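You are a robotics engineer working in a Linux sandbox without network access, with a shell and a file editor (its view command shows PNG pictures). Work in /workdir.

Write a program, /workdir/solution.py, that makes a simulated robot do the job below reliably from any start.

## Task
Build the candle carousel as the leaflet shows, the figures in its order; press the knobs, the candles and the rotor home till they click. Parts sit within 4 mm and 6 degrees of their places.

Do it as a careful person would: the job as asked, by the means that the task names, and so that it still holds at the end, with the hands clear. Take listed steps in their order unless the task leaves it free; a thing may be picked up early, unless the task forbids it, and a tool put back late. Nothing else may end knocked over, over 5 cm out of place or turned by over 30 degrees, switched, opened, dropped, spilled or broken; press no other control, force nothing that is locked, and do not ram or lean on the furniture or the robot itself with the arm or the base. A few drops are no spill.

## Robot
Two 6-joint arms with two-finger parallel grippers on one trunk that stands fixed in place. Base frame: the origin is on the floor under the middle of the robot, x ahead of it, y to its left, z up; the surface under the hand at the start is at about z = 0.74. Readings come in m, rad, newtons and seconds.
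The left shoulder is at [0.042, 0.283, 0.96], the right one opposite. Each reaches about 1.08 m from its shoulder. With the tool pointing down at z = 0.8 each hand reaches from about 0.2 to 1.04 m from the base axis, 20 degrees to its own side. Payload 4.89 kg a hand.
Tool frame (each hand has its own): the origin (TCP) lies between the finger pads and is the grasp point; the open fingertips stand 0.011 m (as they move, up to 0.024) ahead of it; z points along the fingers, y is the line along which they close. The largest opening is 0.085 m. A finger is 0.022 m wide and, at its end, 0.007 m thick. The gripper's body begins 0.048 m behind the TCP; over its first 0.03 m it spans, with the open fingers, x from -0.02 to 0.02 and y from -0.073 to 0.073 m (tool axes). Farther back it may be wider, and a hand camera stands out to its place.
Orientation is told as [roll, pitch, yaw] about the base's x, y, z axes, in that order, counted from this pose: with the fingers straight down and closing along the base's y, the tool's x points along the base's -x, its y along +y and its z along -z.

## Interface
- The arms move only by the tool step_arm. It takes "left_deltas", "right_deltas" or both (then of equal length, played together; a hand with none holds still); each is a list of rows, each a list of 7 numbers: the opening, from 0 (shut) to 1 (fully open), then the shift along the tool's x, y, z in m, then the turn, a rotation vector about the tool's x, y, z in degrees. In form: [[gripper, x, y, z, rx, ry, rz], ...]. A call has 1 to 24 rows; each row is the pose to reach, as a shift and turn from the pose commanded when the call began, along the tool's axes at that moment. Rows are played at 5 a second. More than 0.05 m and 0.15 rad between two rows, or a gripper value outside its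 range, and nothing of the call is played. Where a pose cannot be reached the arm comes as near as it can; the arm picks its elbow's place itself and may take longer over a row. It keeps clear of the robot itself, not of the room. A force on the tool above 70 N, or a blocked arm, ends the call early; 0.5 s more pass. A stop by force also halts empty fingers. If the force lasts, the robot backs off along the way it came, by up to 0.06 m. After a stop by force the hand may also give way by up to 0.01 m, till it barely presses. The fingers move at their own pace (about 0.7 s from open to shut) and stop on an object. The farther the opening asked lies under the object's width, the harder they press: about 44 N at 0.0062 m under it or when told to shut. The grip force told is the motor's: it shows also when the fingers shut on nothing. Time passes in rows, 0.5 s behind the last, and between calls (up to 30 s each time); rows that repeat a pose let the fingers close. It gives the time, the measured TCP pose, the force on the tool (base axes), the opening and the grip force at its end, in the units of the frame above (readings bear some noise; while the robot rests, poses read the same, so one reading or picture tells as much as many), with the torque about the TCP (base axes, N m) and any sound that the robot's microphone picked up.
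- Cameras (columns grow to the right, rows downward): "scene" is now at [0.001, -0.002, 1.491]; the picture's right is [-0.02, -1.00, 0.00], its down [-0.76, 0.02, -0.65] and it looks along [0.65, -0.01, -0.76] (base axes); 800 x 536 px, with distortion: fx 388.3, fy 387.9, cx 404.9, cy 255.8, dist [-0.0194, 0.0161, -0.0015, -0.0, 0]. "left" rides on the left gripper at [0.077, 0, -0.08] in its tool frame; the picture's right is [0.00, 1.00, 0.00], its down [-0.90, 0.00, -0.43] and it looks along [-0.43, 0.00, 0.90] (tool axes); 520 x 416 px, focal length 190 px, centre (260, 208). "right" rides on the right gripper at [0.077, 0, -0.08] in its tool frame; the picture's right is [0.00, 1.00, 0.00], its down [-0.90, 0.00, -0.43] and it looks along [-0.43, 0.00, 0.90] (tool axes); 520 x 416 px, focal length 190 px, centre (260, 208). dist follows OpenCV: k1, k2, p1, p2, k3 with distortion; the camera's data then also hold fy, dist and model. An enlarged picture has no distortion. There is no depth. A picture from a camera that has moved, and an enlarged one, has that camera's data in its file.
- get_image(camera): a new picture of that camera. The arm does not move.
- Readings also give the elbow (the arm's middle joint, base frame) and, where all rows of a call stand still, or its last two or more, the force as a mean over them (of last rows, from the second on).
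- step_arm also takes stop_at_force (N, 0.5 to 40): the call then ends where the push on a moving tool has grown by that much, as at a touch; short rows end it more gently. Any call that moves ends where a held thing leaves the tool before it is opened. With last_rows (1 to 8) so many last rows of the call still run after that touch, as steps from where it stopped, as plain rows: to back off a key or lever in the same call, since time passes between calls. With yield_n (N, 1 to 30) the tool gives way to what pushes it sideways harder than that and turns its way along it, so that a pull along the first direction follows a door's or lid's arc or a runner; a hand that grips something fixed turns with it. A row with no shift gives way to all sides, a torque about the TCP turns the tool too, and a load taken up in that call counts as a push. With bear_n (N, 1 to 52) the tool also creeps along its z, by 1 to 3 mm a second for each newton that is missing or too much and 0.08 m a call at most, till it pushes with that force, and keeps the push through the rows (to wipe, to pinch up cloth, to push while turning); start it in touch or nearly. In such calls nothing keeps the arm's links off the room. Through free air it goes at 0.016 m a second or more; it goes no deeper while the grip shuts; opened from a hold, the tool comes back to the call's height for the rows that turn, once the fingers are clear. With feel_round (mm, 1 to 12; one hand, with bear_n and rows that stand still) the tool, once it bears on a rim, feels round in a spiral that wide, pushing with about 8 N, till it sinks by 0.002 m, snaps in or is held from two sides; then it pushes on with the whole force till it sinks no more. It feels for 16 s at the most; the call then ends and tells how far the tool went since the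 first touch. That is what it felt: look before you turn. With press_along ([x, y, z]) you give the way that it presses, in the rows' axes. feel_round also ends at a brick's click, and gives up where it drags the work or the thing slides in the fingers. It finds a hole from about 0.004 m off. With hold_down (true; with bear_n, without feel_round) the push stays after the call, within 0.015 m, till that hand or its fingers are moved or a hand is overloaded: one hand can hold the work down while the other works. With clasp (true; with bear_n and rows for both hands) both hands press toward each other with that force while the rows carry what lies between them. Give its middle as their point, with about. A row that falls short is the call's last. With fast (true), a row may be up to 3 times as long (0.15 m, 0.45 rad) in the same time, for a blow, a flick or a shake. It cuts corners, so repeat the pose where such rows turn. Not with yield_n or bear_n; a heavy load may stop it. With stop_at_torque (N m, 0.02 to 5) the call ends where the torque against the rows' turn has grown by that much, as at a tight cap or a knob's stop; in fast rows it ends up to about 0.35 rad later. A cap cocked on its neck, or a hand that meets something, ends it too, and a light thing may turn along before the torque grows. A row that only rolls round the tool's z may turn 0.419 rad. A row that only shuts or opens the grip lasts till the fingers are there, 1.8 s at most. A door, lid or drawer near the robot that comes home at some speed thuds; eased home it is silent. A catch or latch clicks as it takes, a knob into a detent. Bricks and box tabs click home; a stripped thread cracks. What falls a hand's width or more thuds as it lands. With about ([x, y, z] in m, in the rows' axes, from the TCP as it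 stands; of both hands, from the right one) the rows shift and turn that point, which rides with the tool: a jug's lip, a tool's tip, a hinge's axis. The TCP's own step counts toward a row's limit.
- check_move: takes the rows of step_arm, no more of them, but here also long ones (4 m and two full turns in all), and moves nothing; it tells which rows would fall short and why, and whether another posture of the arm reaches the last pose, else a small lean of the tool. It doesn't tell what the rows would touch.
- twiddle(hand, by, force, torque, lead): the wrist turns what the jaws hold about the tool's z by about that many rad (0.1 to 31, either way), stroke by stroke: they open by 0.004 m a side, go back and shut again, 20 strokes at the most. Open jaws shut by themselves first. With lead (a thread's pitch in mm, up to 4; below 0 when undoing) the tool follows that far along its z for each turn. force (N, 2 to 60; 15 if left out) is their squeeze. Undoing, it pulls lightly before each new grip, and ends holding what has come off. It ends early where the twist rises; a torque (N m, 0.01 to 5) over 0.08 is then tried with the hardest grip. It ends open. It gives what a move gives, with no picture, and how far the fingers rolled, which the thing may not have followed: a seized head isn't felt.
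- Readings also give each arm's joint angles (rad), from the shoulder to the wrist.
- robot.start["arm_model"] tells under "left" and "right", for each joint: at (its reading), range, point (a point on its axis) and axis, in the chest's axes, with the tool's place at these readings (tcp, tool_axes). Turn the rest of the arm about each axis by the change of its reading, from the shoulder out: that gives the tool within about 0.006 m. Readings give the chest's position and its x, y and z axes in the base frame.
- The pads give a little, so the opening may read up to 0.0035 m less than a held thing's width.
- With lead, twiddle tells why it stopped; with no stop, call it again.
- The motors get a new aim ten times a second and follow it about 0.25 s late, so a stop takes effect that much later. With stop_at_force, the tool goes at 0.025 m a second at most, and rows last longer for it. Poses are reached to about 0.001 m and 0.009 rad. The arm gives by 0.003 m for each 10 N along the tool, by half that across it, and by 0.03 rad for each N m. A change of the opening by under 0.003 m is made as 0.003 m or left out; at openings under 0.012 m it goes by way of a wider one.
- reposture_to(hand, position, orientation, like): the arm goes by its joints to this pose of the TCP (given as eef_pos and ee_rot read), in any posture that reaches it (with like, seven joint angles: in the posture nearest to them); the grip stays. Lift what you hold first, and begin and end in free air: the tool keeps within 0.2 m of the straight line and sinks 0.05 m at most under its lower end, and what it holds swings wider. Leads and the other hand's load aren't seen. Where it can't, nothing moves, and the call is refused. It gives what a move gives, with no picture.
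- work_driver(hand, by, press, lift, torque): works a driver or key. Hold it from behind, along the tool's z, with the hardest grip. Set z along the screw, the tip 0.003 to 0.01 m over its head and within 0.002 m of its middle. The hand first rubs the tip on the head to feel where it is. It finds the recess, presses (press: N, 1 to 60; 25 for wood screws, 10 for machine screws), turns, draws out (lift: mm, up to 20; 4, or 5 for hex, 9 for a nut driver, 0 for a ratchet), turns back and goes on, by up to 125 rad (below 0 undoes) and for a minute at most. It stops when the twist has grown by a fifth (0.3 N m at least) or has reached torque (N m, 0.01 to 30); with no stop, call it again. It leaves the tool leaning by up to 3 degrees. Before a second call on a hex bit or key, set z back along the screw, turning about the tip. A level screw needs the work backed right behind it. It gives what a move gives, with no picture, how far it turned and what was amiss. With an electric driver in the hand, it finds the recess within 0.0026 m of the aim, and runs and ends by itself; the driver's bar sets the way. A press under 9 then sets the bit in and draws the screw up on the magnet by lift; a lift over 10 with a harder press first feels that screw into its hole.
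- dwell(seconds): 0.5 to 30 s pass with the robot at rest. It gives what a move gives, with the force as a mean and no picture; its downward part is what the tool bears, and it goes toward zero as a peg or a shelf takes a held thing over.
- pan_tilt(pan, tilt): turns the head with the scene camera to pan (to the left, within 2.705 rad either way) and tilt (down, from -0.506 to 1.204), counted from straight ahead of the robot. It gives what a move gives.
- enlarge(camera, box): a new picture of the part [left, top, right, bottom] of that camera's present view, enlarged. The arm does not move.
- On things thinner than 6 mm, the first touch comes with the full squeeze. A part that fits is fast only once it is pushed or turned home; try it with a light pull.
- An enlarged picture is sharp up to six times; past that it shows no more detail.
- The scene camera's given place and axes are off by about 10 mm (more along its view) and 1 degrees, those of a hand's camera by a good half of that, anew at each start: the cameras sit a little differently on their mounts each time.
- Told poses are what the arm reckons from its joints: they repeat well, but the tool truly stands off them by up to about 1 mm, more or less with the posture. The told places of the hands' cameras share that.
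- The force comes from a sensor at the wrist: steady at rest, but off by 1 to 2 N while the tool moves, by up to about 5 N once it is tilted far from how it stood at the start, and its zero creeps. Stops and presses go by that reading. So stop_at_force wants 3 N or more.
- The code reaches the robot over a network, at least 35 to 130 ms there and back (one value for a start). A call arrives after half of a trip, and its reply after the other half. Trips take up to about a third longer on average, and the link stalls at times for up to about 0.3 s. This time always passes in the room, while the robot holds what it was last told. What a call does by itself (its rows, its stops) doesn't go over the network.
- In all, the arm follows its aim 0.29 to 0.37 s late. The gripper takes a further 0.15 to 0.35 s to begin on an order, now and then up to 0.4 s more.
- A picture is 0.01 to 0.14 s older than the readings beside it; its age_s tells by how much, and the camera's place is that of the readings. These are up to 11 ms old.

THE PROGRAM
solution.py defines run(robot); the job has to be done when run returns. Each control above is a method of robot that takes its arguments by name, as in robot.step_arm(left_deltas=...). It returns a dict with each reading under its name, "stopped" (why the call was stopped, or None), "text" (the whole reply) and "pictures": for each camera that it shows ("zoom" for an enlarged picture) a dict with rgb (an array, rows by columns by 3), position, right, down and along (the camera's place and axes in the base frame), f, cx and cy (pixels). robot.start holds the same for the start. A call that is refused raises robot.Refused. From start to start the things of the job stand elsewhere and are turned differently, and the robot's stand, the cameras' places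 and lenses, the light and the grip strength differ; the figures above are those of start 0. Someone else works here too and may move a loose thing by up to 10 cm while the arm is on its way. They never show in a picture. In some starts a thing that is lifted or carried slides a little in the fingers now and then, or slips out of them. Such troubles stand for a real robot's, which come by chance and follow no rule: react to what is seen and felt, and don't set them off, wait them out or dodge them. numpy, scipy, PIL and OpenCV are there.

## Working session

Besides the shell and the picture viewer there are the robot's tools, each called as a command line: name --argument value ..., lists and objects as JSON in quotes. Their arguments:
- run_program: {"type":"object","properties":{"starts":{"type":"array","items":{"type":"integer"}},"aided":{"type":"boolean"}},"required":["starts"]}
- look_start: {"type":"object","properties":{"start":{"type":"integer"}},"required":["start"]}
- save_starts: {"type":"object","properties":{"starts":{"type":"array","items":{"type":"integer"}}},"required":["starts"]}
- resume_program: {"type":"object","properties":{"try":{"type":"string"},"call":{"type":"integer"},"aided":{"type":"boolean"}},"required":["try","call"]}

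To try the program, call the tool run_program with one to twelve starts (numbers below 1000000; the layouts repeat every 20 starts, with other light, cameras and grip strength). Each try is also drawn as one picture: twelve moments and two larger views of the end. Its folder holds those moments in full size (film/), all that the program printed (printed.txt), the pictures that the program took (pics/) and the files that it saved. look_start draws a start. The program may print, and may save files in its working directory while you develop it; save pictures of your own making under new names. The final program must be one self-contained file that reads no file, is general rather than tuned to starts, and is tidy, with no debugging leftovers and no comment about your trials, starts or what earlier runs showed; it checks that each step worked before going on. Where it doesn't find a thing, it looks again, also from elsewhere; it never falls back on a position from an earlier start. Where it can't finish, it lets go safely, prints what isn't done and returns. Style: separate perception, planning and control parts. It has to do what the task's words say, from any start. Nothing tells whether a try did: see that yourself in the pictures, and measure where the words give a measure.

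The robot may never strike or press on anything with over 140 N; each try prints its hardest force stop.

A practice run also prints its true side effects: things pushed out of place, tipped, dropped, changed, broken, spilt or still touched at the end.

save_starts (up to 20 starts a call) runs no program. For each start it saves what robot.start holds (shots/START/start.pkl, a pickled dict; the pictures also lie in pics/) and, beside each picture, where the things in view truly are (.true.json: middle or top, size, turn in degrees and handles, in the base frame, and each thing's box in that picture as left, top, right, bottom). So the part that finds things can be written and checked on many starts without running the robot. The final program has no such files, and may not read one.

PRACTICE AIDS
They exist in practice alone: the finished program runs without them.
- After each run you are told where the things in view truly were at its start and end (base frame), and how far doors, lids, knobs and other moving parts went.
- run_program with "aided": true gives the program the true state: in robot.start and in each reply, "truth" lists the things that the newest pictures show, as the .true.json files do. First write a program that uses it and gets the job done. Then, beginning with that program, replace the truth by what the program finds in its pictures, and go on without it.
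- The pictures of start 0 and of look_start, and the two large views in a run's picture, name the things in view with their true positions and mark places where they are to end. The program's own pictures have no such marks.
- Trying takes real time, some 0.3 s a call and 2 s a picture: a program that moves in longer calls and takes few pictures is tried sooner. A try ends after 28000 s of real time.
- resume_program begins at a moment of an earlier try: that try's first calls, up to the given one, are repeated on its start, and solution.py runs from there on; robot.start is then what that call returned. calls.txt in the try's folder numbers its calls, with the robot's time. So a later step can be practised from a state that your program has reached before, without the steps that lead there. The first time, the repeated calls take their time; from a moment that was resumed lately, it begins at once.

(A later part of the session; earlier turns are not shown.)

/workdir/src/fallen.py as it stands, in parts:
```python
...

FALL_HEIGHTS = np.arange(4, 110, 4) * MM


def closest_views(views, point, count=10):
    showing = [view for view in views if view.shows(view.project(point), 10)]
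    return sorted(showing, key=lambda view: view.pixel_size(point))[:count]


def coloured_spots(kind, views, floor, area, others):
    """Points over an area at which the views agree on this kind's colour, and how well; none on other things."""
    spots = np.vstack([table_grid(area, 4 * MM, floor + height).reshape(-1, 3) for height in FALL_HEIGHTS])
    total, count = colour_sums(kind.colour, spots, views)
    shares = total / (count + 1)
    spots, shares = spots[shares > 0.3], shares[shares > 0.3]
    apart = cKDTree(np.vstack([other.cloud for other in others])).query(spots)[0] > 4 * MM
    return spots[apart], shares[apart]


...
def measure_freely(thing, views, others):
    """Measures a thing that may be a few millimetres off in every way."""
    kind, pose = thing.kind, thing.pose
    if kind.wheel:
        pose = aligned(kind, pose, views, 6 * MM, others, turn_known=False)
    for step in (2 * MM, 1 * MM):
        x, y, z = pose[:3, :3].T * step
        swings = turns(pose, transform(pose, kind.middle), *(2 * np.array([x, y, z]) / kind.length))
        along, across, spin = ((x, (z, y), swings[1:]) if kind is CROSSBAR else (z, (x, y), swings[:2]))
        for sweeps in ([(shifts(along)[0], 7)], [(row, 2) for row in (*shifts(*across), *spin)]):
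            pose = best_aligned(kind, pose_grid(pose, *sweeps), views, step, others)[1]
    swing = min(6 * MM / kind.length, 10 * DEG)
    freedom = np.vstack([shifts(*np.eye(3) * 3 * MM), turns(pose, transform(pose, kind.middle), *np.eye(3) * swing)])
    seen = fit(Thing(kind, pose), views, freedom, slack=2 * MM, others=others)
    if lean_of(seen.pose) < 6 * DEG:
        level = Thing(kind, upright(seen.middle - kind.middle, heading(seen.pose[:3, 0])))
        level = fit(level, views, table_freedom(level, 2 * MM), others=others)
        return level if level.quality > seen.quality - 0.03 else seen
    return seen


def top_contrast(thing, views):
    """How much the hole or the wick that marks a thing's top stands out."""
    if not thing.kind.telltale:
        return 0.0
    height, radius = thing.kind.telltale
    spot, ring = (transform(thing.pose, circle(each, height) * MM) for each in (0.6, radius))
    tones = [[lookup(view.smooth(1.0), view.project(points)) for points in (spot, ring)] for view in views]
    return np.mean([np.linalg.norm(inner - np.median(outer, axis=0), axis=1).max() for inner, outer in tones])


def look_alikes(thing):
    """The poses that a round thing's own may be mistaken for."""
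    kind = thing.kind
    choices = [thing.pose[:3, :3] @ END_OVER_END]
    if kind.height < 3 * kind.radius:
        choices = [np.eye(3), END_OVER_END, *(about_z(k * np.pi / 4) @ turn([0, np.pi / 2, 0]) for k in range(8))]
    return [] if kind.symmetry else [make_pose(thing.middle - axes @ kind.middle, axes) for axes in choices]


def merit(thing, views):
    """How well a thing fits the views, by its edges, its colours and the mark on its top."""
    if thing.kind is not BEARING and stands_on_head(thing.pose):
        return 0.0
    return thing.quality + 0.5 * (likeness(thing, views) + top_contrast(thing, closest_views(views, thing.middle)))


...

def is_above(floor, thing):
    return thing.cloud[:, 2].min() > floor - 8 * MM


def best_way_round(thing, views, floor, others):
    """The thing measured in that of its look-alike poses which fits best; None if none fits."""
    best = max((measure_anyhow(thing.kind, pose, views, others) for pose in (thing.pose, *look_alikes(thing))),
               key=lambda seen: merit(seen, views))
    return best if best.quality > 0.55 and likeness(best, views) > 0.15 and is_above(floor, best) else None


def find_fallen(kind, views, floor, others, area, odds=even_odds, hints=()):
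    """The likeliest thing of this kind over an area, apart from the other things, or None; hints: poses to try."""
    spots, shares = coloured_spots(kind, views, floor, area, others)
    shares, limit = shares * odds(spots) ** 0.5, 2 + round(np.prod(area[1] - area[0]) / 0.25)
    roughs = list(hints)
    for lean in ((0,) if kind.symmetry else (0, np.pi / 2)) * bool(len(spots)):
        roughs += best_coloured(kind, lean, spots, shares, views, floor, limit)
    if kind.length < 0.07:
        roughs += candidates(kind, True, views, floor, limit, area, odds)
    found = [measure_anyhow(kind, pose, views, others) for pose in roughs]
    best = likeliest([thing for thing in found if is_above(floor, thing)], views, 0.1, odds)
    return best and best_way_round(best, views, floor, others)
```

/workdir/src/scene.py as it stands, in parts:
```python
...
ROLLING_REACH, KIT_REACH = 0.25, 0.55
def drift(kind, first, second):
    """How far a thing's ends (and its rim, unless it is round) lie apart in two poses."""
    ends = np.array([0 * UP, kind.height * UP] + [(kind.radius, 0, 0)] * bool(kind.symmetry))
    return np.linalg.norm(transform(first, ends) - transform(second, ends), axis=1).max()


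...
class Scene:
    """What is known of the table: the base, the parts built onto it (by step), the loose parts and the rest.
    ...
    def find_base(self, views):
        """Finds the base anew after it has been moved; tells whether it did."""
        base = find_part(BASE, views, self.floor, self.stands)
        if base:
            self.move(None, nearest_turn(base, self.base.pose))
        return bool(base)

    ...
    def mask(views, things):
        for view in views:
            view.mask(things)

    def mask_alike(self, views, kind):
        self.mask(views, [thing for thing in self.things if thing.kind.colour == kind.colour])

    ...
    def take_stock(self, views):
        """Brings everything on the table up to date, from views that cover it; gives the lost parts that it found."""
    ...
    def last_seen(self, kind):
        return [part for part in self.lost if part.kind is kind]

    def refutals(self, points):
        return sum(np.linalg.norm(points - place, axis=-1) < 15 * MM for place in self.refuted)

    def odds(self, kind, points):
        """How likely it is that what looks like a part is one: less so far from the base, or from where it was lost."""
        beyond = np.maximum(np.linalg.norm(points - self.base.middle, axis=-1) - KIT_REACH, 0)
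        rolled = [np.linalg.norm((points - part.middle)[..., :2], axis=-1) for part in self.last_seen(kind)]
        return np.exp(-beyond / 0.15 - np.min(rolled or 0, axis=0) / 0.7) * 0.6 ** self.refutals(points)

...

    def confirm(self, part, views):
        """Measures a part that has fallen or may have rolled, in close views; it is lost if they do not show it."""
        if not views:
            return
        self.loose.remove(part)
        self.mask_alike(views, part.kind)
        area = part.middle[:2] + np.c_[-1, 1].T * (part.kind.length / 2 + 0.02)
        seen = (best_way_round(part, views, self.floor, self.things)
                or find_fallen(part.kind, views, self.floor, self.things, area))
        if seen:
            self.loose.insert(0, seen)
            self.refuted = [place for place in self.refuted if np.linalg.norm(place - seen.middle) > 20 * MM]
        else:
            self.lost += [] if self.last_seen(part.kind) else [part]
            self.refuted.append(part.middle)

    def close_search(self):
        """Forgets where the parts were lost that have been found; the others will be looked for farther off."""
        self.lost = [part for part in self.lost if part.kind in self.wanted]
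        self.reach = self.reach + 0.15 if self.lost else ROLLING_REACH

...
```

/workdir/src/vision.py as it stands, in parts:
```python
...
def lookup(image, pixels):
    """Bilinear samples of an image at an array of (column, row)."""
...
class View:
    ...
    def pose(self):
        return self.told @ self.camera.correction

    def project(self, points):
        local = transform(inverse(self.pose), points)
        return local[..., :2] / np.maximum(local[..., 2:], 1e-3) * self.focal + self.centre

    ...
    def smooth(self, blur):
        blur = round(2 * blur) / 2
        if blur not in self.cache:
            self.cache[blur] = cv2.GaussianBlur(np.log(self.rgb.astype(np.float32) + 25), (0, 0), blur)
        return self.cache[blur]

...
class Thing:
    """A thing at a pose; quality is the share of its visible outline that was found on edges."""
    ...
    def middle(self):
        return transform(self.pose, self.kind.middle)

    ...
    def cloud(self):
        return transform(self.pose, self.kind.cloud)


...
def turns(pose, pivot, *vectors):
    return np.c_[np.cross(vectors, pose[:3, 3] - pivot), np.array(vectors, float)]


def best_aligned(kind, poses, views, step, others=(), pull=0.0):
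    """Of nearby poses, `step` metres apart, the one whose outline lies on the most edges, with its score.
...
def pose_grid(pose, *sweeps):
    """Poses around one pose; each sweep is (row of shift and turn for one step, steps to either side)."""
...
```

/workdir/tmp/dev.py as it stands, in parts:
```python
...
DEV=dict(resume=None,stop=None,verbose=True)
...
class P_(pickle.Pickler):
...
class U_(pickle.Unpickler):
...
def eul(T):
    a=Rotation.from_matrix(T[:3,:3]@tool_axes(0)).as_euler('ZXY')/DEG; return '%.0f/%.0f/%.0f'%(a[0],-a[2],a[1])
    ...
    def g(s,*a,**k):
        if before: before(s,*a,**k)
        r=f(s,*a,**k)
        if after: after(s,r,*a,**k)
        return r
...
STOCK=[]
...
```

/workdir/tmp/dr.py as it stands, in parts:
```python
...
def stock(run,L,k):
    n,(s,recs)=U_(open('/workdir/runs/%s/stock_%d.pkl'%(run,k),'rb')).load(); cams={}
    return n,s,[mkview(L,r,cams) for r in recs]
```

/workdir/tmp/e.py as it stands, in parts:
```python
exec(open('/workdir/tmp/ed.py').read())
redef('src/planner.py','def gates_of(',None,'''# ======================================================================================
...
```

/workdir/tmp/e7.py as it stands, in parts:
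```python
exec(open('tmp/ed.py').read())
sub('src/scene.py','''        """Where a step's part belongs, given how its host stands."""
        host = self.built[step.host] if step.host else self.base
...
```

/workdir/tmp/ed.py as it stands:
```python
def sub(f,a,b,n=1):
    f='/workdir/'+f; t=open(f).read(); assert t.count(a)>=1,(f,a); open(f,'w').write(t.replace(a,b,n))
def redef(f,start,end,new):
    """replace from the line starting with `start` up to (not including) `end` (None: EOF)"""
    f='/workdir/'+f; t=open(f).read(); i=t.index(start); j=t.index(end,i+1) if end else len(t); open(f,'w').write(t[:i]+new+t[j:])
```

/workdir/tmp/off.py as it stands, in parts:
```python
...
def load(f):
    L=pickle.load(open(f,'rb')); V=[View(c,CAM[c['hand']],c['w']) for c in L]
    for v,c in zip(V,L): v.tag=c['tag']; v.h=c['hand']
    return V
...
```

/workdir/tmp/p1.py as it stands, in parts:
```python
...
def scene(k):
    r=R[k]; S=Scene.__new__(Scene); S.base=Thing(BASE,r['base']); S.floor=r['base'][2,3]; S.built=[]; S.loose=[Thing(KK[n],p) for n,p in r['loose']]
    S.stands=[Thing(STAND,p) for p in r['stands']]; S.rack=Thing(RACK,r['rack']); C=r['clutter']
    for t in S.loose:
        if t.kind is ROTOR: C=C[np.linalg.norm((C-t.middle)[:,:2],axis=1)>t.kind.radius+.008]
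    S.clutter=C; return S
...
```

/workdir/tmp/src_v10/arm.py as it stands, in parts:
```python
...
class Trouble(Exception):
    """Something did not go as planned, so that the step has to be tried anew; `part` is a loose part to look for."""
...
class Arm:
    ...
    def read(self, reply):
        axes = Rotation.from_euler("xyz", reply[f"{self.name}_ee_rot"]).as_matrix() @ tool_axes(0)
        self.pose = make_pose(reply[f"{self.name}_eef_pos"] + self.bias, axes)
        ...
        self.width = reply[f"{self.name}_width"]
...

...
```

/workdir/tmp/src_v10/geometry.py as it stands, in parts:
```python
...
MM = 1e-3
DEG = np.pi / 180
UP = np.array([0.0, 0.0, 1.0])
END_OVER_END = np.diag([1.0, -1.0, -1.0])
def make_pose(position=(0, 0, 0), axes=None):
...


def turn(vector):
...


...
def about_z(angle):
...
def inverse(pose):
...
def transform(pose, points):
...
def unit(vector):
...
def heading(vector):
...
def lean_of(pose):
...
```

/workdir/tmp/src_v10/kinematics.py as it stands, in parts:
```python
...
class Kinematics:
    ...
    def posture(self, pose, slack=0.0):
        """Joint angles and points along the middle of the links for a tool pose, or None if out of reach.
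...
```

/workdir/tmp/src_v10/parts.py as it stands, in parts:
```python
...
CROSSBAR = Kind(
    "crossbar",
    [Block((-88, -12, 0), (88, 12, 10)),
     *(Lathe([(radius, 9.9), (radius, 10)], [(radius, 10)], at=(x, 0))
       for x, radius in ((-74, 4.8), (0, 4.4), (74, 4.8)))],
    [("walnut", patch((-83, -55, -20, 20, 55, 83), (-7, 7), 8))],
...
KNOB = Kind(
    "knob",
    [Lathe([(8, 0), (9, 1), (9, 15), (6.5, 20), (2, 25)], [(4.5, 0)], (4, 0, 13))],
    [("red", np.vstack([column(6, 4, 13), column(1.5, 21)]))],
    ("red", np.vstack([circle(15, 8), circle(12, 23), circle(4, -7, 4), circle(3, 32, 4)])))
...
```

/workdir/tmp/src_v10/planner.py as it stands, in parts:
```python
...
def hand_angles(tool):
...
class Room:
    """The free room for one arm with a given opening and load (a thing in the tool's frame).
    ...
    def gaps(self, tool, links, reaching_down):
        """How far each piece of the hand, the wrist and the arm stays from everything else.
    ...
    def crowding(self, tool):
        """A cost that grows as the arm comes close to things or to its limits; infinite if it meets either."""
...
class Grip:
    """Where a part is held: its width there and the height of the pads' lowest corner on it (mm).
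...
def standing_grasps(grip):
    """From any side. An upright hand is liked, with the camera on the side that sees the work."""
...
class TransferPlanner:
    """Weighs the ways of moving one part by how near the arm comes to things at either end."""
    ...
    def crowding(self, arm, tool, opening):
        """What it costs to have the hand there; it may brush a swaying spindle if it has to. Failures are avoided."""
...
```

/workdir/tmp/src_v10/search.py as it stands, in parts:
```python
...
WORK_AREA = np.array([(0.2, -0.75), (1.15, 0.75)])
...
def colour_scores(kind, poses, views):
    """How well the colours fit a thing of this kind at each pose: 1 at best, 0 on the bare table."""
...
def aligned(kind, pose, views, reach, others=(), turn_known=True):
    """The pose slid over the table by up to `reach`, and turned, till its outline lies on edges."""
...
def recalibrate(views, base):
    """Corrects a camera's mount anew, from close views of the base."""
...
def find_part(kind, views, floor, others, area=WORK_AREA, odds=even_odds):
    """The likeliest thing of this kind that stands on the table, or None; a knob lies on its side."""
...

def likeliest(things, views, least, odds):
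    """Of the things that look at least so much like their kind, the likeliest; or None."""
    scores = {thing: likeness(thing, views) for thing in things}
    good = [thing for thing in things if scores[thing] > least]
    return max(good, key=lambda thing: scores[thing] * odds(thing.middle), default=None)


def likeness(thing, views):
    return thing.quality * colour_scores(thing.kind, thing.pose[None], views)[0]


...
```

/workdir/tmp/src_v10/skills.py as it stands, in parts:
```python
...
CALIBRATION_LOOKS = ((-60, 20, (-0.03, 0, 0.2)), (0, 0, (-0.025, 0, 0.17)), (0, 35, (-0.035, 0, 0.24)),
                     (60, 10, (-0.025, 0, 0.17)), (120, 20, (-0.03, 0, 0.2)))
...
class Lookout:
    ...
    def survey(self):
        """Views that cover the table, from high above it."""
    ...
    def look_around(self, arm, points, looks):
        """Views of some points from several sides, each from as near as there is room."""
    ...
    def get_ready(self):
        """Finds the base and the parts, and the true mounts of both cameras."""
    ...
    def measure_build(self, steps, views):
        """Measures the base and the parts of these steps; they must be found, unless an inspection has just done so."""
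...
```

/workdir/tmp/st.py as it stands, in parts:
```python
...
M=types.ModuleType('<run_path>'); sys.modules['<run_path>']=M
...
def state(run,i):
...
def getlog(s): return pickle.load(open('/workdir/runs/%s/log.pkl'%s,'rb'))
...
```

View /workdir/tmp/a.png

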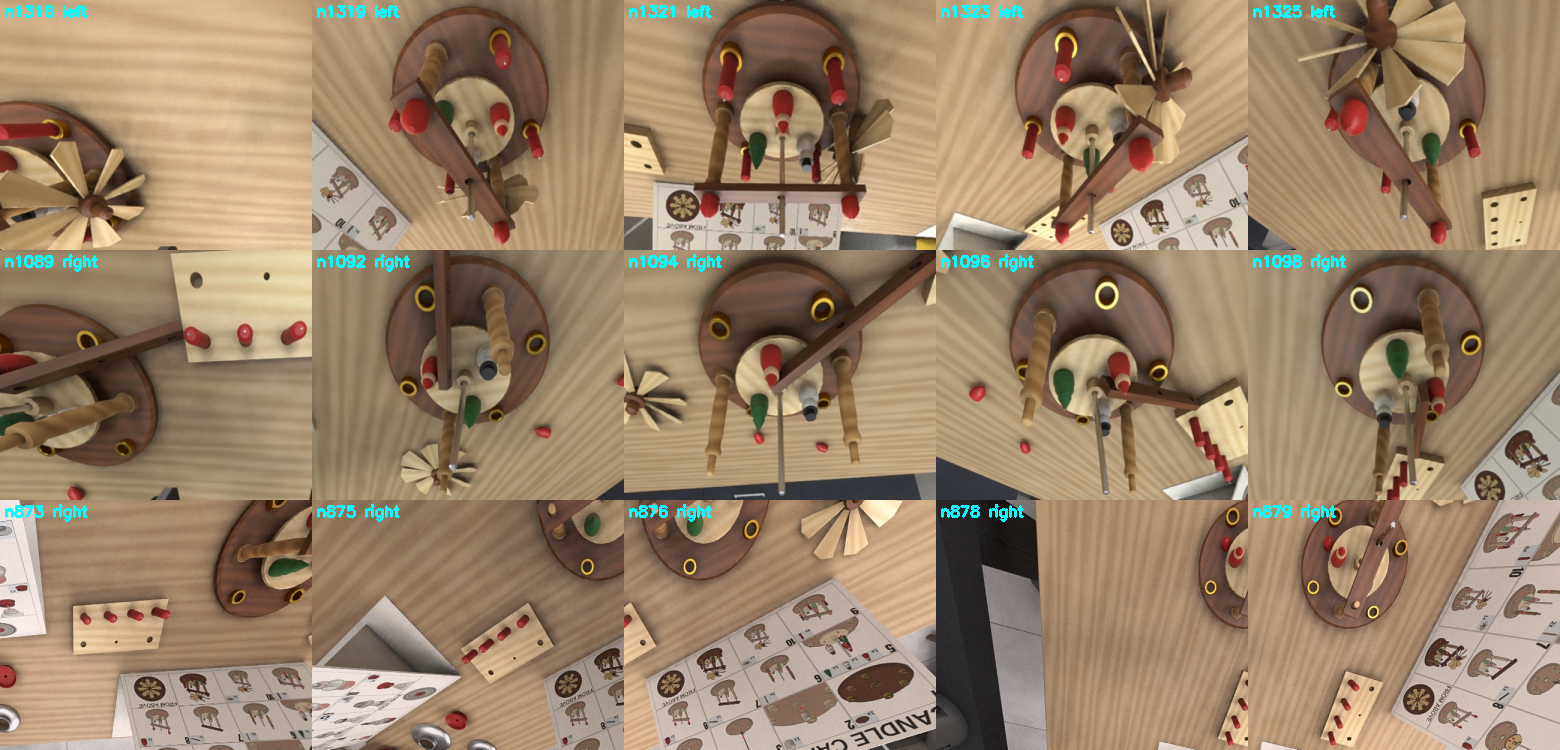

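```bash
cd /workdir; cat > tmp/e1.py <<'E'
exec(open('/workdir/tmp/ed.py').read())
t=open('/workdir/src/fallen.py').read()
def cut(start,end):
    global t
    i=t.index(start); j=t.index(end,i+1); s=t[i:j]; t=t[:i]+t[j:]; return s
cv=cut('def closest_views(','def coloured_spots('); tc=cut('def top_contrast(','def look_alikes(')
open('/workdir/src/fallen.py','w').write(t)
tc=tc.replace("for view in views]\n","for view in closest_views(views, thing.middle)]\n").replace('''    tones = [[lookup(view.smooth(1.0), view.project(points)) for points in (spot, ring)] for view in closest''','''    tones = [[lookup(view.smooth(1.0), view.project(points)) for points in (spot, ring)]
             for view in closest''').replace("for inner, outer in tones])","for inner, outer in tones] or 0)")
redef('src/search.py','def likeliest(','def likeness(',cv+tc+'''def likeliest(things, views, least, odds):
    """Of the things that look at least so much like their kind, the likeliest; or None."""
    scores = {thing: likeness(thing, views) * (1 + top_contrast(thing, views)) for thing in things}
    good = [thing for thing in things if scores[thing] > least]
    return max(good, key=lambda thing: scores[thing] * odds(thing.middle), default=None)


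''')
sub('src/fallen.py','top_contrast(thing, closest_views(views, thing.middle))','top_contrast(thing, views)')
redef('src/fallen.py','def is_above(','def best_way_round(','''def is_plausible(thing, views, floor):
    """Whether a thing is not sunk into the table, and shows in enough views to tell how far off it is."""
    return thing.cloud[:, 2].min() > floor - 8 * MM and len(closest_views(views, thing.middle)) >= min(len(views), 2)


''')
sub('src/fallen.py','is_above(floor, best)','is_plausible(best, views, floor)')
sub('src/fallen.py','is_above(floor, thing)','is_plausible(thing, views, floor)')
redef('src/scene.py','    def odds(self, kind, points):','    def confirm(','''    def fall_places(self, kind):
        """Where parts of a kind were lost, but for those that were just not found where they seemed to rest."""
        return [part.middle[:2] for part in self.last_seen(kind) if not self.refutals(part.middle)]

    def odds(self, kind, points):
        """How likely it is that what looks like a part is one: less so far from the base, or from where it fell."""
        beyond = np.maximum(np.linalg.norm(points - self.base.middle, axis=-1) - KIT_REACH, 0)
        rolled = [np.linalg.norm(points[..., :2] - place, axis=-1) for place in self.fall_places(kind)]
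        return np.exp(-beyond / 0.15 - np.min(rolled or 0, axis=0) / 0.7) * 0.6 ** self.refutals(points)

    def search(self, kind, views):
        """Looks for a part all over the table, or, if one of its kind has fallen, around there."""
        lost, places, area = self.last_seen(kind), self.fall_places(kind), WORK_AREA
        if places:
            area = np.clip([np.min(places, axis=0) - self.reach, np.max(places, axis=0) + self.reach], *WORK_AREA)
        self.mask(views, self.things)
        odds = functools.partial(self.odds, kind)
        resting = find_part(kind, views, self.floor, self.stands, area, odds)
        if resting and not lost:
            return resting
        self.mask_alike(views, kind)
        hints = [part.pose for part in lost if all(drift(kind, part.pose, thing.pose) > 10 * MM for thing in self.things)]
        found = filter(None, (resting, find_fallen(kind, views, self.floor, self.things, area, odds, hints)))
        return max(found, key=lambda part: merit(part, views) * odds(part.middle), default=None)

''')
sub('src/scene.py','self.reach + 0.15 if','self.reach + 0.25 if')
E
python tmp/e1.py; ./mk "DEV['keys']=('Trouble','Error','NOT','END','TOP','WANTED','Not done'); DEV['maxrec']=14"; cat > tmp/b10.py <<'E'
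exec(open('/workdir/tmp/dr.py').read())
import glob,json,time
DEV['verbose']=False
M.STOCK.append(1); os.chdir('/tmp')
for run in sys.argv[1].split(','):
    L=getlog(run); k=int(run.split('start')[1])%20
    T={}
    for f in glob.glob('/workdir/shots/%d/pics/*.true.json'%k):
        for t in json.load(open(f))['things']: T[(t['name'],tuple(t['centre']))]=t
    for mode in sys.argv[2].split(','):
        n,s,views=stock(run,L,1); t0=time.time()
        if mode=='cal':
            w=state(run,0); s=Scene(w.scene.base)
            for v in views: v.camera.correction=min(w.arms,key=lambda a:np.abs(a.camera.mount-v.camera.mount).sum()+np.abs(a.camera.table_tone-v.camera.table_tone).sum()).camera.correction
        s.take_stock(views); s.mask(views,[])
        P=[t for t in s.loose if t not in s.racked]
        err=[min(np.linalg.norm((np.array(x['centre'])-t.middle)[:2]) for x in T.values())*1000 for t in P]
        print(run,mode,'wanted',[k.name for k in s.wanted],'err',np.round(err).astype(int),'q',np.round([t.quality*100 for t in P]).astype(int),'like',np.round([likeness(t,views)*100 for t in P]).astype(int),flush=True)
print([t.kind.name for t in P])
E
python tmp/b10.py 042_start66,042_start63,042_start68,042_start69,042_start70 raw,cal > tmp/o1.txt 2>&1 & cd /workdir; python tmp/b10.py 041_start54,041_start55,041_start56,041_start58,041_start60 raw,cal; wait; cat tmp/o1.txt
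```

```text
3031 lines
041_start54 raw wanted [] err [1 1 1 1 0 1 1 0 1] q [92 97 89 83 72 73 90 91 80] like [84 93 50 55 48 50 72 67 55]
041_start54 cal wanted [] err [1 1 0 1 1 1 1 0 1] q [88 91 88 79 72 69 94 90 81] like [81 87 50 49 49 47 70 71 58]
041_start55 raw wanted [] err [1 1 1 1 1 1 1 2 1] q [94 98 91 90 77 80 95 95 83] like [89 91 53 68 60 55 74 74 57]
041_start55 cal wanted [] err [1 1 1 1 1 1 2 1 2] q [93 98 92 89 75 80 94 94 81] like [88 91 53 66 59 55 74 73 55]
041_start56 raw wanted [] err [1 1 1 1 1 0 1 0 0] q [89 95 87 81 77 73 90 87 84] like [85 90 52 63 62 51 70 66 53]
041_start56 cal wanted [] err [1 1 1 1 0 1 1 1 1] q [83 91 76 70 65 72 89 79 81] like [79 85 46 52 51 48 68 58 51]
041_start58 raw wanted [] err [1 2 2 1 1 1 2 1 1] q [80 89 79 66 60 68 81 81 72] like [72 82 46 47 46 41 59 56 51]
041_start58 cal wanted [] err [1 3 1 1 1 2 1 1 1] q [86 98 86 76 69 65 86 86 72] like [77 90 50 56 54 40 69 63 52]
041_start60 raw wanted [] err [1 0 0 1 1 2 2 2 1] q [90 97 84 87 78 84 95 80 83] like [85 89 46 69 70 50 75 60 57]
041_start60 cal wanted [] err [1 1 1 0 0 1 1 1 1] q [88 95 80 80 75 78 86 83 73] like [83 87 44 62 66 47 69 64 51]
['crossbar', 'rotor', 'turntable', 'gnome', 'fir', 'snowman', 'knob', 'knob', 'bearing']
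042_start66 raw wanted [] err [6 5 5 5 5 6 3 7 4] q [63 61 72 80 52 68 66 56 69] like [51 53 37 54 38 36 35 32 23]
042_start66 cal wanted [] err [1 2 2 4 2 3 2 2 1] q [79 78 82 80 55 72 73 74 67] like [71 74 46 51 44 41 55 51 45]
042_start63 raw wanted [] err [1 1 0 1 1 0 1 1 1] q [96 98 88 88 76 76 92 93 85] like [92 92 46 73 65 49 74 72 58]
042_start63 cal wanted [] err [1 1 0 1 1 0 1 0 1] q [96 97 86 87 75 77 88 91 85] like [92 91 46 71 64 50 71 70 57]
042_start68 raw wanted [] err [1 1 1 1 2 1 1 1 1] q [93 97 89 90 84 83 99 97 84] like [78 94 54 71 73 50 78 72 60]
042_start68 cal wanted [] err [2 1 2 1 1 1 1 1 1] q [91 97 88 88 83 82 98 96 85] like [77 93 53 68 72 50 76 73 60]
042_start69 raw wanted [] err [2 1 2 1 2 2 1 2 1] q [94 98 88 90 86 85 97 94 87] like [87 87 56 71 74 58 78 72 60]
042_start69 cal wanted [] err [2 2 2 2 3 2 2 3 2] q [88 92 86 87 86 84 90 93 83] like [82 82 54 68 74 58 73 71 57]
042_start70 raw wanted [] err [2 1 1 3 2 1 2 2 2] q [94 96 87 80 77 71 95 86 78] like [90 89 50 63 65 46 75 59 58]
042_start70 cal wanted [] err [1 1 0 2 1 1 1 2 2] q [90 93 83 77 72 72 84 86 76] like [86 86 48 60 60 47 67 57 56]
['crossbar', 'rotor', 'turntable', 'gnome', 'fir', 'snowman', 'knob', 'knob', 'bearing']
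```

```bash
cd /workdir; cat > tmp/e1.py <<'E'
exec(open('/workdir/tmp/ed.py').read())
redef('src/skills.py','    def get_ready(self):','    def measure_build(','''    def get_ready(self):
        """Finds the base, then the true mounts of both cameras, and with their help the parts."""
        views = self.survey()
        base = find_base([arm.camera for arm in self.arms], views)
        if base is None:
            raise Trouble("the base was not found")
        self.scene = Scene(base)
        self.scene.take_stock(views)
        for arm in self.arms:
            base = recalibrate(self.look_around(arm, base.cloud, CALIBRATION_LOOKS), base)
            if base.quality < 0.7:
                raise Trouble("the close views of the base do not agree")
        self.scene = Scene(base)
        self.scene.take_stock(views)
        self.ready = True

''')
E
python tmp/e1.py; sed -n '/^def bar_grasps/,/^def freeing_grasps/p' src/planner.py; cat src/geometry.py | sed -n '1,99p' | grep -A3 "^def lies\|^def stands_on_head\|^def lean_of\|^END_OVER\|^def heading"; grep -n "self.floor\b" src/scene.py | head -3; cat src/shapes.py | grep -n "^class\|^def\|    def "
```

```text
def bar_grasps(part):
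    """Across the middle of the bar; if the hand leans aside, the bar tips flush with the pads."""
    grip = GRIPS[part.kind]
    for tilt, spin, roll in itertools.product(grip.tilts, (0, np.pi), (0, -4, 4, -8, 8)):
        tipped = make_pose(axes=turn([roll * DEG, 0, 0]))
        pick, _ = off_the_table(part, tipped @ upright((0, 0, 0), spin) @ grip.tool_pose(tilt), grip.width * MM)
        yield Grasp(pick, inverse(tipped) @ pick, grip.width * MM, 0.4 * (tilt < 0) + 0.01 * abs(tilt) + 0.15 * abs(roll))


def lying_grasps(part):
    """Across a part that lies on its side, with the fingers as deep as the table lets them."""
    grip, down = GRIPS[part.kind], heading(-part.pose[2, :2])
    for rank, sole in enumerate((grip.sole, *grip.lower_soles)):
        height = transform(part.pose, UP * (sole + 11) * MM)[2] - part.cloud[:, 2].min()
        depth = np.clip(height / MM, grip.width / 2, max(grip.width / 2, 9)) - TIP_ROOM / MM
        for tilt, side, roll in itertools.product((90, 80, 70, 60, 45), (1, -1), (0, -8, 8, -15, 15)):
            tool = replace(grip, sole=sole).tool_pose(side * tilt, 22 * np.cos(tilt * DEG) - depth)
            tool = upright((0, 0, 0), down + (90 - 90 * side + roll) * DEG) @ tool
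            hold, back = off_the_table(part, tool, grip.width * MM)
            bite = depth - back / MM
            cost = 0.4 * (side < 0) + 0.012 * (90 - tilt) + 0.3 * back / MM + 0.1 * rank + 4 * np.exp(-bite / 1.8)
            if bite > 2:
                yield Grasp(hold, hold, grip.width * MM, cost)


def endwise_grasps(part):
    """A short part that lies on its side, by its two ends: good only for moving it over the table."""
    for tilt, yaw in itertools.product((0, 15, 30, -15, -30), (-np.pi / 2, np.pi / 2)):
        axes = tool_axes(heading(part.pose[:3, 2]) + yaw, tilt * DEG)
        hold, _ = off_the_table(part, inverse(part.pose) @ make_pose(part.middle, axes), part.kind.height)
        yield Grasp(hold, hold, part.kind.height, 0.5 + 0.02 * abs(tilt))


def freeing_grasps(part):
END_OVER_END = np.diag([1.0, -1.0, -1.0])


def make_pose(position=(0, 0, 0), axes=None):
--
def heading(vector):
    return np.arctan2(vector[1], vector[0])


--
def lean_of(pose):
    return np.arccos(np.clip(pose[2, 2], -1, 1))


def lies(pose):
    return lean_of(pose) > 45 * DEG


def stands_on_head(pose):
    return lean_of(pose) > 135 * DEG


136:        self.base, self.floor = base, base.pose[2, 3]
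279:        base = find_part(BASE, views, self.floor, self.stands)
341:        grid, on_table = table_top(views, self.floor)
7:class Lathe:
14:    def __init__(self, profile, rims=(), bore=None, at=(0, 0)):
25:    def contains(self, points, margin=0.0):
35:    def cuts(self, points, eye, margin):
41:    def ring(self, radius, height, spacing):
47:    def edges(self, eye, spacing):
82:    def surface(self, spacing):
90:class Block:
93:    def __init__(self, low, high, frame=None):
104:    def shell(self):
107:    def cuts(self, points, eye, margin):
113:    def distance(self, points):
117:    def edges(self, eye, spacing):
121:    def surface(self, spacing):
127:class Vane:
130:    def __init__(self, corners, thickness):
141:    def cuts(self, points, eye, margin):
146:    def edges(self, eye, spacing):
149:    def surface(self, spacing):
154:def straight_edges(ends, spacing):
164:def hidden_by(solids, points, eye, margin=0.15 * MM):
```

```bash
cd /workdir; ./mk "DEV['keys']=('Trouble','Error','NOT','END','TOP','WANTED','Not done'); DEV['maxrec']=14"; ls runs/042_start69/state_r*; cat > tmp/d8.py <<'E'
exec(open('/workdir/tmp/dr.py').read())
DEV['verbose']=False
M.STOCK.append(1); os.chdir('/tmp')
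w=state('042_start69','r8'); s=w.scene
part=[p for p in s.loose if p.kind is KNOB][0]; print(part.middle,lean_of(part.pose), (inverse(s.base.pose)@part.pose)[:3,3]*1000, len(s.clutter), [ (a.name,a.parked) for a in w.arms])
pl=TransferPlanner(w.arms,s,part)
for sole in (2,6,10):
  for tilt in (0,15,30,45,60,75,-15,-30,-45,-60):
    G=list(standing_grasps(Grip(18,sole,(tilt,))))
    c=[(pl.crowding(a,part.pose@g.pick,g.opening),a.name,eul(part.pose@g.pick)) for g in G for a in w.arms]
    print(sole,tilt,[(round(float(x[0]),1),)+x[1:] for x in sorted(c)[:2] if x[0]<np.inf])
E
python tmp/d8.py
```

```text
3032 lines
runs/042_start69/state_r1.pkl
runs/042_start69/state_r10.pkl
runs/042_start69/state_r11.pkl
runs/042_start69/state_r12.pkl
runs/042_start69/state_r13.pkl
runs/042_start69/state_r14.pkl
runs/042_start69/state_r2.pkl
runs/042_start69/state_r3.pkl
runs/042_start69/state_r4.pkl
runs/042_start69/state_r5.pkl
runs/042_start69/state_r6.pkl
runs/042_start69/state_r7.pkl
runs/042_start69/state_r8.pkl
runs/042_start69/state_r9.pkl
[0.6 0.1 0.8] 0.0 [15.5 59.3 17.3] 12122 [('right', False), ('left', True)]
2 0 []
2 15 []
2 30 []
2 45 []
2 60 []
2 75 []
2 -15 []
2 -30 []
2 -45 []
2 -60 [(4.6, 'left', '-171/-60/0'), (34.5, 'right', '-171/-60/0')]
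6 0 []
6 15 []
6 30 []
6 45 []
6 60 []
6 75 []
6 -15 []
6 -30 []
6 -45 []
6 -60 []
10 0 []
10 15 []
10 30 []
10 45 []
10 60 []
10 75 []
10 -15 []
10 -30 []
10 -45 []
10 -60 [(2.1, 'right', '174/-60/0'), (2.6, 'right', '159/-60/0')]
```

```bash
cd /workdir; cat >> tmp/d8.py <<'E'
print('----')
a=w.arms[0]
for tilt in (30,45,60):
  for g in standing_grasps(Grip(18,2,(tilt,))):
    T=part.pose@g.pick; yaw=hand_angles(T)[0]/DEG
    if -35<yaw<20:
        p=a.kinematics.posture(T)
        for nm,ob in (('all',pl.firm),('noclut',cKDTree(pl.firm.data[len(s.clutter):]))):
            print(tilt,round(yaw),nm,p and (Room(ob,s.floor,a.kinematics,g.opening).gaps(T,p[1],True)*1000).round().astype(int))
c=s.clutter[np.linalg.norm((s.clutter-s.base.middle)[:,:2],axis=1)<.2]; print(len(c),c.min(0),c.max(0))
E
python tmp/d8.py | sed -n '/----/,$p'
```

```text
----
30 -21 all [ 29  42  64  97   5   6  16  37   3   0  14  35  64 158]
30 -21 noclut [ 29  42  64  97   5   6  16  37   3   0  14  35  64 158]
30 -6 all [ 28  44  64  97   1   2  12  31   5   0  18  40  63 158]
30 -6 noclut [ 28  44  64  97   1   2  12  31   5   0  18  40  63 158]
30 9 all [ 23  42  64  97   0   0   6  23   5   1  21  44  60 148]
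30 9 noclut [ 23  42  64  97   0   0   6  23   5   1  21  44  60 148]
45 -21 all [ 47  63  28  65   6   8  26  51   2   0  19  44  83 117]
45 -21 noclut [ 47  63  28  65   6   8  26  51   2   0  19  44  83 117]
45 -6 all [46 62 28 65  3  4 24 47  5  0 26 51 82 94]
45 -6 noclut [46 62 28 65  3  4 24 47  5  0 26 51 82 94]
45 9 all [40 59 28 65  0  0 19 40  5  1 26 53 78 81]
45 9 noclut [40 59 28 65  0  0 19 40  5  1 26 53 78 81]
60 -21 all [45 83 -8 30  7 12 19 45  2  0 18 43 93 44]
60 -21 noclut [45 83 -8 30  7 12 19 45  2  0 18 43 93 44]
60 -6 all [44 82 -8 30  5  7 17 42  5  0 20 46 92 17]
60 -6 noclut [44 82 -8 30  5  7 17 42  5  0 20 46 92 17]
60 9 all [41 78 -8 30  3  2 16 38  5  3 19 47 87  5]
60 9 noclut [41 78 -8 30  3  2 16 38  5  3 19 47 87  5]Traceback (most recent call last):
  File "/workdir/tmp/d8.py", line 21, in <module>
    c=s.clutter[np.linalg.norm((s.clutter-s.base.middle)[:,:2],axis=1)<.2]; print(len(c),c.min(0),c.max(0))
                                                                                         ~~~~~^^^
    return umr_minimum(a, axis, None, out, keepdims, initial, where)
ValueError: zero-size array to reduction operation minimum which has no identity
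```

```bash
cd /workdir; cat > tmp/e1.py <<'E'
exec(open('/workdir/tmp/ed.py').read())
sub('src/fallen.py','''FALL_HEIGHTS = np.arange(4, 110, 4) * MM
''','''FALL_HEIGHTS = np.arange(4, 110, 4) * MM
WHEEL_LEANS, OTHER_LEANS = np.array([0, 25, 50]) * DEG, np.array([0, 90]) * DEG
''')
sub('src/fallen.py','''    for lean in ((0,) if kind.symmetry else (0, np.pi / 2)) * bool(len(spots)):
''','''    for lean in (WHEEL_LEANS if kind.wheel else OTHER_LEANS) if len(spots) else ():
''')
sub('src/fallen.py','''    if kind.wheel:
        pose = aligned(kind, pose, views, 6 * MM, others, turn_known=False)
''','''    if kind.wheel:
        sweeps = zip(turns(pose, transform(pose, kind.core), *pose[:3, :3].T * 5 * DEG), (4, 4, 36 // kind.symmetry))
        pose = best_aligned(kind, pose_grid(pose, *sweeps), views, 4 * MM, others)[1]
        pose = aligned(kind, pose, views, 6 * MM, others, turn_known=False)
''')
redef('src/fallen.py','def look_alikes(','def merit(','''def look_alikes(thing):
    """The poses that a thing's own may be mistaken for."""
    kind, axes = thing.kind, thing.pose[:3, :3]
    if kind is CROSSBAR:
        flat = turn(np.cross(axes[:, 0], UP) * 0) @ np.c_[axes[:, 0], unit(np.cross(UP, axes[:, 0])), (0, 0, 0)]
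        flat[:, 2] = np.cross(flat[:, 0], flat[:, 1])
        choices = [flat, flat @ turn([np.pi / 2, 0, 0])]
    elif kind.height < 3 * kind.radius:
        choices = [np.eye(3), END_OVER_END, *(about_z(k * np.pi / 4) @ turn([0, np.pi / 2, 0]) for k in range(8))]
    else:
        choices = [axes @ END_OVER_END]
    return [] if kind.wheel else [make_pose(thing.middle - axes @ kind.middle, axes) for axes in choices]


''')
sub('src/fallen.py','''        flat = turn(np.cross(axes[:, 0], UP) * 0) @ np.c_[axes[:, 0], unit(np.cross(UP, axes[:, 0])), (0, 0, 0)]
        flat[:, 2] = np.cross(flat[:, 0], flat[:, 1])
        choices = [flat, flat @ turn([np.pi / 2, 0, 0])]
''','''        flat = about_z(heading(axes[:, 0])) @ turn([0, -np.arcsin(axes[2, 0]), 0])
        choices = [flat, flat @ turn([np.pi / 2, 0, 0])]
''')
E
python tmp/e1.py; ./mk "DEV['keys']=('Trouble','Error','NOT','END','TOP','WANTED','Not done'); DEV['maxrec']=14"; cat > tmp/d9.py <<'E'
exec(open('/workdir/tmp/dr.py').read())
DEV['verbose']=False
M.STOCK.append(1); os.chdir('/tmp')
run=sys.argv[1]; L=getlog(run)
def show(t,views): return t and '%s %s lean %.0f head %.0f q%.2f col %.2f merit %.2f'%(t.kind.name,(t.middle*1000).round(),lean_of(t.pose)/DEG,heading(t.pose[:3,0 if t.kind is CROSSBAR else 2])/DEG,t.quality,colour_scores(t.kind,t.pose[None],views)[0],merit(t,views))
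ma=M.measure_anyhow
def ma2(kind,pose,views,others):
    r=ma(kind,pose,views,others); print('     ',sys._getframe(1).f_code.co_name,show(Thing(kind,pose),views)[:-11],'->',show(r,views)); return r
if len(sys.argv)>3: M.measure_anyhow=ma2
for k in eval(sys.argv[2]):
    n,s,views=stock(run,L,k); t0=time.time()
    new=s.take_stock(views)
    print(k,n,len(views),[show(t,views) for t in new],'%.0f'%(time.time()-t0),flush=True)
    with open('/workdir/tmp/sc_%s_%d.pkl'%(run,k),'wb') as f: P_(f).dump(s)
E
ls runs/042_start6[38]/stock*; (python tmp/d9.py 042_start63 "(7,8)" v > tmp/o1.txt 2>&1 &); python tmp/d9.py 042_start68 "(7,8)" v; sleep 20; cat tmp/o1.txt
```

```text
3039 lines
runs/042_start63/stock_1.pkl
runs/042_start63/stock_10.pkl
runs/042_start63/stock_11.pkl
runs/042_start63/stock_12.pkl
runs/042_start63/stock_13.pkl
runs/042_start63/stock_14.pkl
runs/042_start63/stock_15.pkl
runs/042_start63/stock_16.pkl
runs/042_start63/stock_17.pkl
runs/042_start63/stock_18.pkl
runs/042_start63/stock_2.pkl
runs/042_start63/stock_3.pkl
runs/042_start63/stock_4.pkl
runs/042_start63/stock_5.pkl
runs/042_start63/stock_6.pkl
runs/042_start63/stock_7.pkl
runs/042_start63/stock_8.pkl
runs/042_start63/stock_9.pkl
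runs/042_start68/stock_1.pkl
runs/042_start68/stock_10.pkl
runs/042_start68/stock_11.pkl
runs/042_start68/stock_12.pkl
runs/042_start68/stock_13.pkl
runs/042_start68/stock_14.pkl
runs/042_start68/stock_2.pkl
runs/042_start68/stock_3.pkl
runs/042_start68/stock_4.pkl
runs/042_start68/stock_5.pkl
runs/042_start68/stock_6.pkl
runs/042_start68/stock_7.pkl
runs/042_start68/stock_8.pkl
runs/042_start68/stock_9.pkl
      find_fallen crossbar [ 602.  -64. 1046.] lean 0 head 91 q1.00 col 0.00 -> crossbar [ 599.  -63. 1042.] lean 0 head 90 q0.41 col 0.00 merit 0.41
      find_fallen crossbar [436. -29. 744.] lean 0 head 101 q1.00 col 0.00 -> crossbar [436. -29. 737.] lean 0 head 102 q0.15 col 0.00 merit 0.15
      find_fallen crossbar [523.  28. 780.] lean 30 head -78 q1.00 col 0.50 -> crossbar [527.  16. 786.] lean 26 head -82 q0.40 col 0.28 merit 0.45
      find_fallen crossbar [502.  73. 757.] lean 17 head 114 q1.00 col 0.32 -> crossbar [499.  85. 745.] lean 17 head 110 q0.48 col 0.13 merit 0.51
      find_fallen crossbar [367. -14. 769.] lean 18 head 99 q1.00 col 0.27 -> crossbar [364.  -6. 764.] lean 19 head 95 q0.45 col 0.06 merit 0.46
      find_fallen crossbar [533.  17. 786.] lean 74 head -69 q1.00 col 0.54 -> crossbar [531.   1. 791.] lean 78 head -69 q0.55 col 0.03 merit 0.56
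      find_fallen crossbar [357. 113. 793.] lean 100 head -63 q1.00 col 0.41 -> crossbar [353. 108. 798.] lean 100 head -69 q0.53 col 0.23 merit 0.59
      find_fallen crossbar [370. -12. 755.] lean 82 head 85 q1.00 col 0.37 -> crossbar [372.  -6. 764.] lean 80 head 81 q0.41 col 0.23 merit 0.46
      <genexpr> crossbar [527.  16. 786.] lean 26 head -82 q1.00 col 0.28 -> crossbar [527.  15. 784.] lean 24 head -83 q0.39 col 0.23 merit 0.44
      <genexpr> crossbar [527.  16. 786.] lean 25 head -82 q1.00 col 0.27 -> crossbar [528.  15. 785.] lean 24 head -82 q0.40 col 0.30 merit 0.46
      <genexpr> crossbar [527.  16. 786.] lean 90 head -82 q1.00 col -0.05 -> crossbar [531.  10. 784.] lean 89 head -79 q0.45 col 0.12 merit 0.47
7 1080 24 [] 14
      find_fallen crossbar [ 602.  -64. 1046.] lean 0 head 91 q1.00 col 0.00 -> crossbar [ 600.  -79. 1051.] lean 5 head 91 q0.40 col 0.00 merit 0.40
      find_fallen crossbar [436. -29. 744.] lean 0 head 101 q1.00 col 0.00 -> crossbar [437. -29. 736.] lean 0 head 102 q0.15 col 0.00 merit 0.15
      find_fallen crossbar [525.  30. 774.] lean 33 head -79 q1.00 col 0.50 -> crossbar [523.  15. 782.] lean 28 head -74 q0.41 col 0.33 merit 0.48
      find_fallen crossbar [ 243. -190.  835.] lean 5 head 99 q1.00 col 0.31 -> crossbar [ 238. -169.  839.] lean 6 head 95 q0.38 col 0.07 merit 0.39
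      find_fallen crossbar [519.  76. 763.] lean 13 head -81 q1.00 col 0.40 -> crossbar [517.  70. 766.] lean 11 head -85 q0.39 col 0.22 merit 0.43
      find_fallen crossbar [368. -17. 774.] lean 5 head 100 q1.00 col 0.27 -> crossbar [363. -19. 770.] lean 0 head 96 q0.47 col 0.17 merit 0.51
      find_fallen crossbar [198.  39. 799.] lean 5 head -89 q1.00 col 0.32 -> crossbar [193.  36. 796.] lean 6 head -89 q0.52 col 0.08 merit 0.54
      find_fallen crossbar [365.  -2. 769.] lean 96 head -61 q1.00 col 0.41 -> crossbar [365.  -9. 774.] lean 96 head -66 q0.50 col 0.26 merit 0.56
      find_fallen crossbar [528.  30. 801.] lean 107 head 111 q1.00 col 0.49 -> crossbar [530.  29. 795.] lean 107 head 112 q0.35 col 0.34 merit 0.41
      find_fallen crossbar [379. -25. 835.] lean 85 head 136 q1.00 col 0.45 -> crossbar [382. -21. 829.] lean 87 head 172 q0.53 col 0.12 merit 0.56
      find_fallen crossbar [206.  60. 824.] lean 85 head -103 q1.00 col 0.48 -> crossbar [202.  47. 820.] lean 86 head -104 q0.44 col 0.08 merit 0.46
      find_fallen crossbar [514.  51. 767.] lean 90 head 105 q1.00 col 0.41 -> crossbar [520.  48. 764.] lean 91 head 109 q0.46 col 0.14 merit 0.50
      <genexpr> crossbar [523.  15. 782.] lean 28 head -74 q1.00 col 0.33 -> crossbar [525.  -0. 793.] lean 23 head -71 q0.48 col 0.37 merit 0.56
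      <genexpr> crossbar [523.  15. 782.] lean 27 head -74 q1.00 col 0.34 -> crossbar [524.   2. 793.] lean 23 head -70 q0.53 col 0.36 merit 0.62
      <genexpr> crossbar [523.  15. 782.] lean 90 head -74 q1.00 col 0.03 -> crossbar [531.   5. 782.] lean 89 head -71 q0.62 col 0.04 merit 0.63
8 1132 28 [] 17
7 798 26 [] 6
      find_fallen knob [560.  66. 888.] lean 49 head -123 q1.00 col 0.09 -> knob [560.  70. 887.] lean 58 head -122 q0.30 col 0.09 merit 0.31
      find_fallen knob [516. -22. 749.] lean 90 head -134 q1.00 col 0.00 -> knob [517. -33. 740.] lean 114 head -96 q0.14 col 0.00 merit 0.14
      find_fallen knob [550.  41. 750.] lean 65 head -145 q1.00 col 0.80 -> knob [549.  41. 748.] lean 75 head -138 q0.69 col 0.78 merit 0.96
      find_fallen knob [550.  44. 751.] lean 82 head 58 q1.00 col 0.81 -> knob [551.  44. 746.] lean 69 head 55 q0.60 col 0.68 merit 0.81
      find_fallen knob [549.  42. 751.] lean 73 head -144 q1.00 col 0.80 -> knob [549.  40. 749.] lean 92 head -140 q0.89 col 0.80 merit 1.25
      find_fallen knob [549.  40. 748.] lean 92 head -145 q1.00 col 0.82 -> knob [549.  40. 749.] lean 93 head -139 q0.90 col 0.81 merit 1.27
      find_fallen knob [549.  41. 750.] lean 75 head -150 q1.00 col 0.80 -> knob [549.  40. 749.] lean 93 head -140 q0.89 col 0.79 merit 1.24
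      find_fallen knob [549.  40. 749.] lean 93 head -139 q1.00 col 0.81 -> knob [549.  40. 749.] lean 93 head -140 q0.88 col 0.81 merit 1.24
      find_fallen knob [548.  40. 749.] lean 90 head -138 q1.00 col 0.80 -> knob [549.  40. 749.] lean 93 head -139 q0.89 col 0.79 merit 1.25
      find_fallen knob [560.  49. 749.] lean 90 head -180 q1.00 col 0.28 -> knob [549.  41. 748.] lean 80 head -142 q0.61 col 0.77 merit 0.85
      <genexpr> knob [549.  40. 749.] lean 93 head -139 q1.00 col 0.81 -> knob [549.  40. 749.] lean 93 head -139 q0.90 col 0.81 merit 1.26
      <genexpr> knob [549.  40. 749.] lean 0 head 0 q1.00 col 0.58 -> knob [549.  40. 748.] lean 13 head -140 q0.63 col 0.60 merit 0.81
      <genexpr> knob [549.  40. 749.] lean 180 head 0 q1.00 col 0.59 -> knob [553.  44. 741.] lean 176 head -141 q0.51 col 0.48 merit 0.00
      <genexpr> knob [549.  40. 749.] lean 90 head 0 q1.00 col 0.60 -> knob [551.  42. 749.] lean 88 head 11 q0.64 col 0.70 merit 0.86
      <genexpr> knob [549.  40. 749.] lean 90 head 45 q1.00 col 0.61 -> knob [550.  43. 746.] lean 109 head 78 q0.55 col 0.65 merit 0.73
      <genexpr> knob [549.  40. 749.] lean 90 head 90 q1.00 col 0.59 -> knob [550.  44. 746.] lean 71 head 58 q0.62 col 0.68 merit 0.83
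      <genexpr> knob [549.  40. 749.] lean 90 head 135 q1.00 col 0.45 -> knob [549.  47. 748.] lean 74 head 127 q0.51 col 0.43 merit 0.62
      <genexpr> knob [549.  40. 749.] lean 90 head 180 q1.00 col 0.65 -> knob [550.  41. 749.] lean 75 head -151 q0.70 col 0.76 merit 0.96
      <genexpr> knob [549.  40. 749.] lean 90 head -135 q1.00 col 0.79 -> knob [549.  40. 749.] lean 93 head -139 q0.90 col 0.78 merit 1.25
      <genexpr> knob [549.  40. 749.] lean 90 head -90 q1.00 col 0.55 -> knob [549.  41. 748.] lean 89 head -123 q0.62 col 0.74 merit 0.85
      <genexpr> knob [549.  40. 749.] lean 90 head -45 q1.00 col 0.39 -> knob [553.  38. 747.] lean 96 head -13 q0.53 col 0.49 merit 0.66
8 950 28 ['knob [549.  40. 749.] lean 93 head -139 q0.90 col 0.00 merit 0.90'] 13
```

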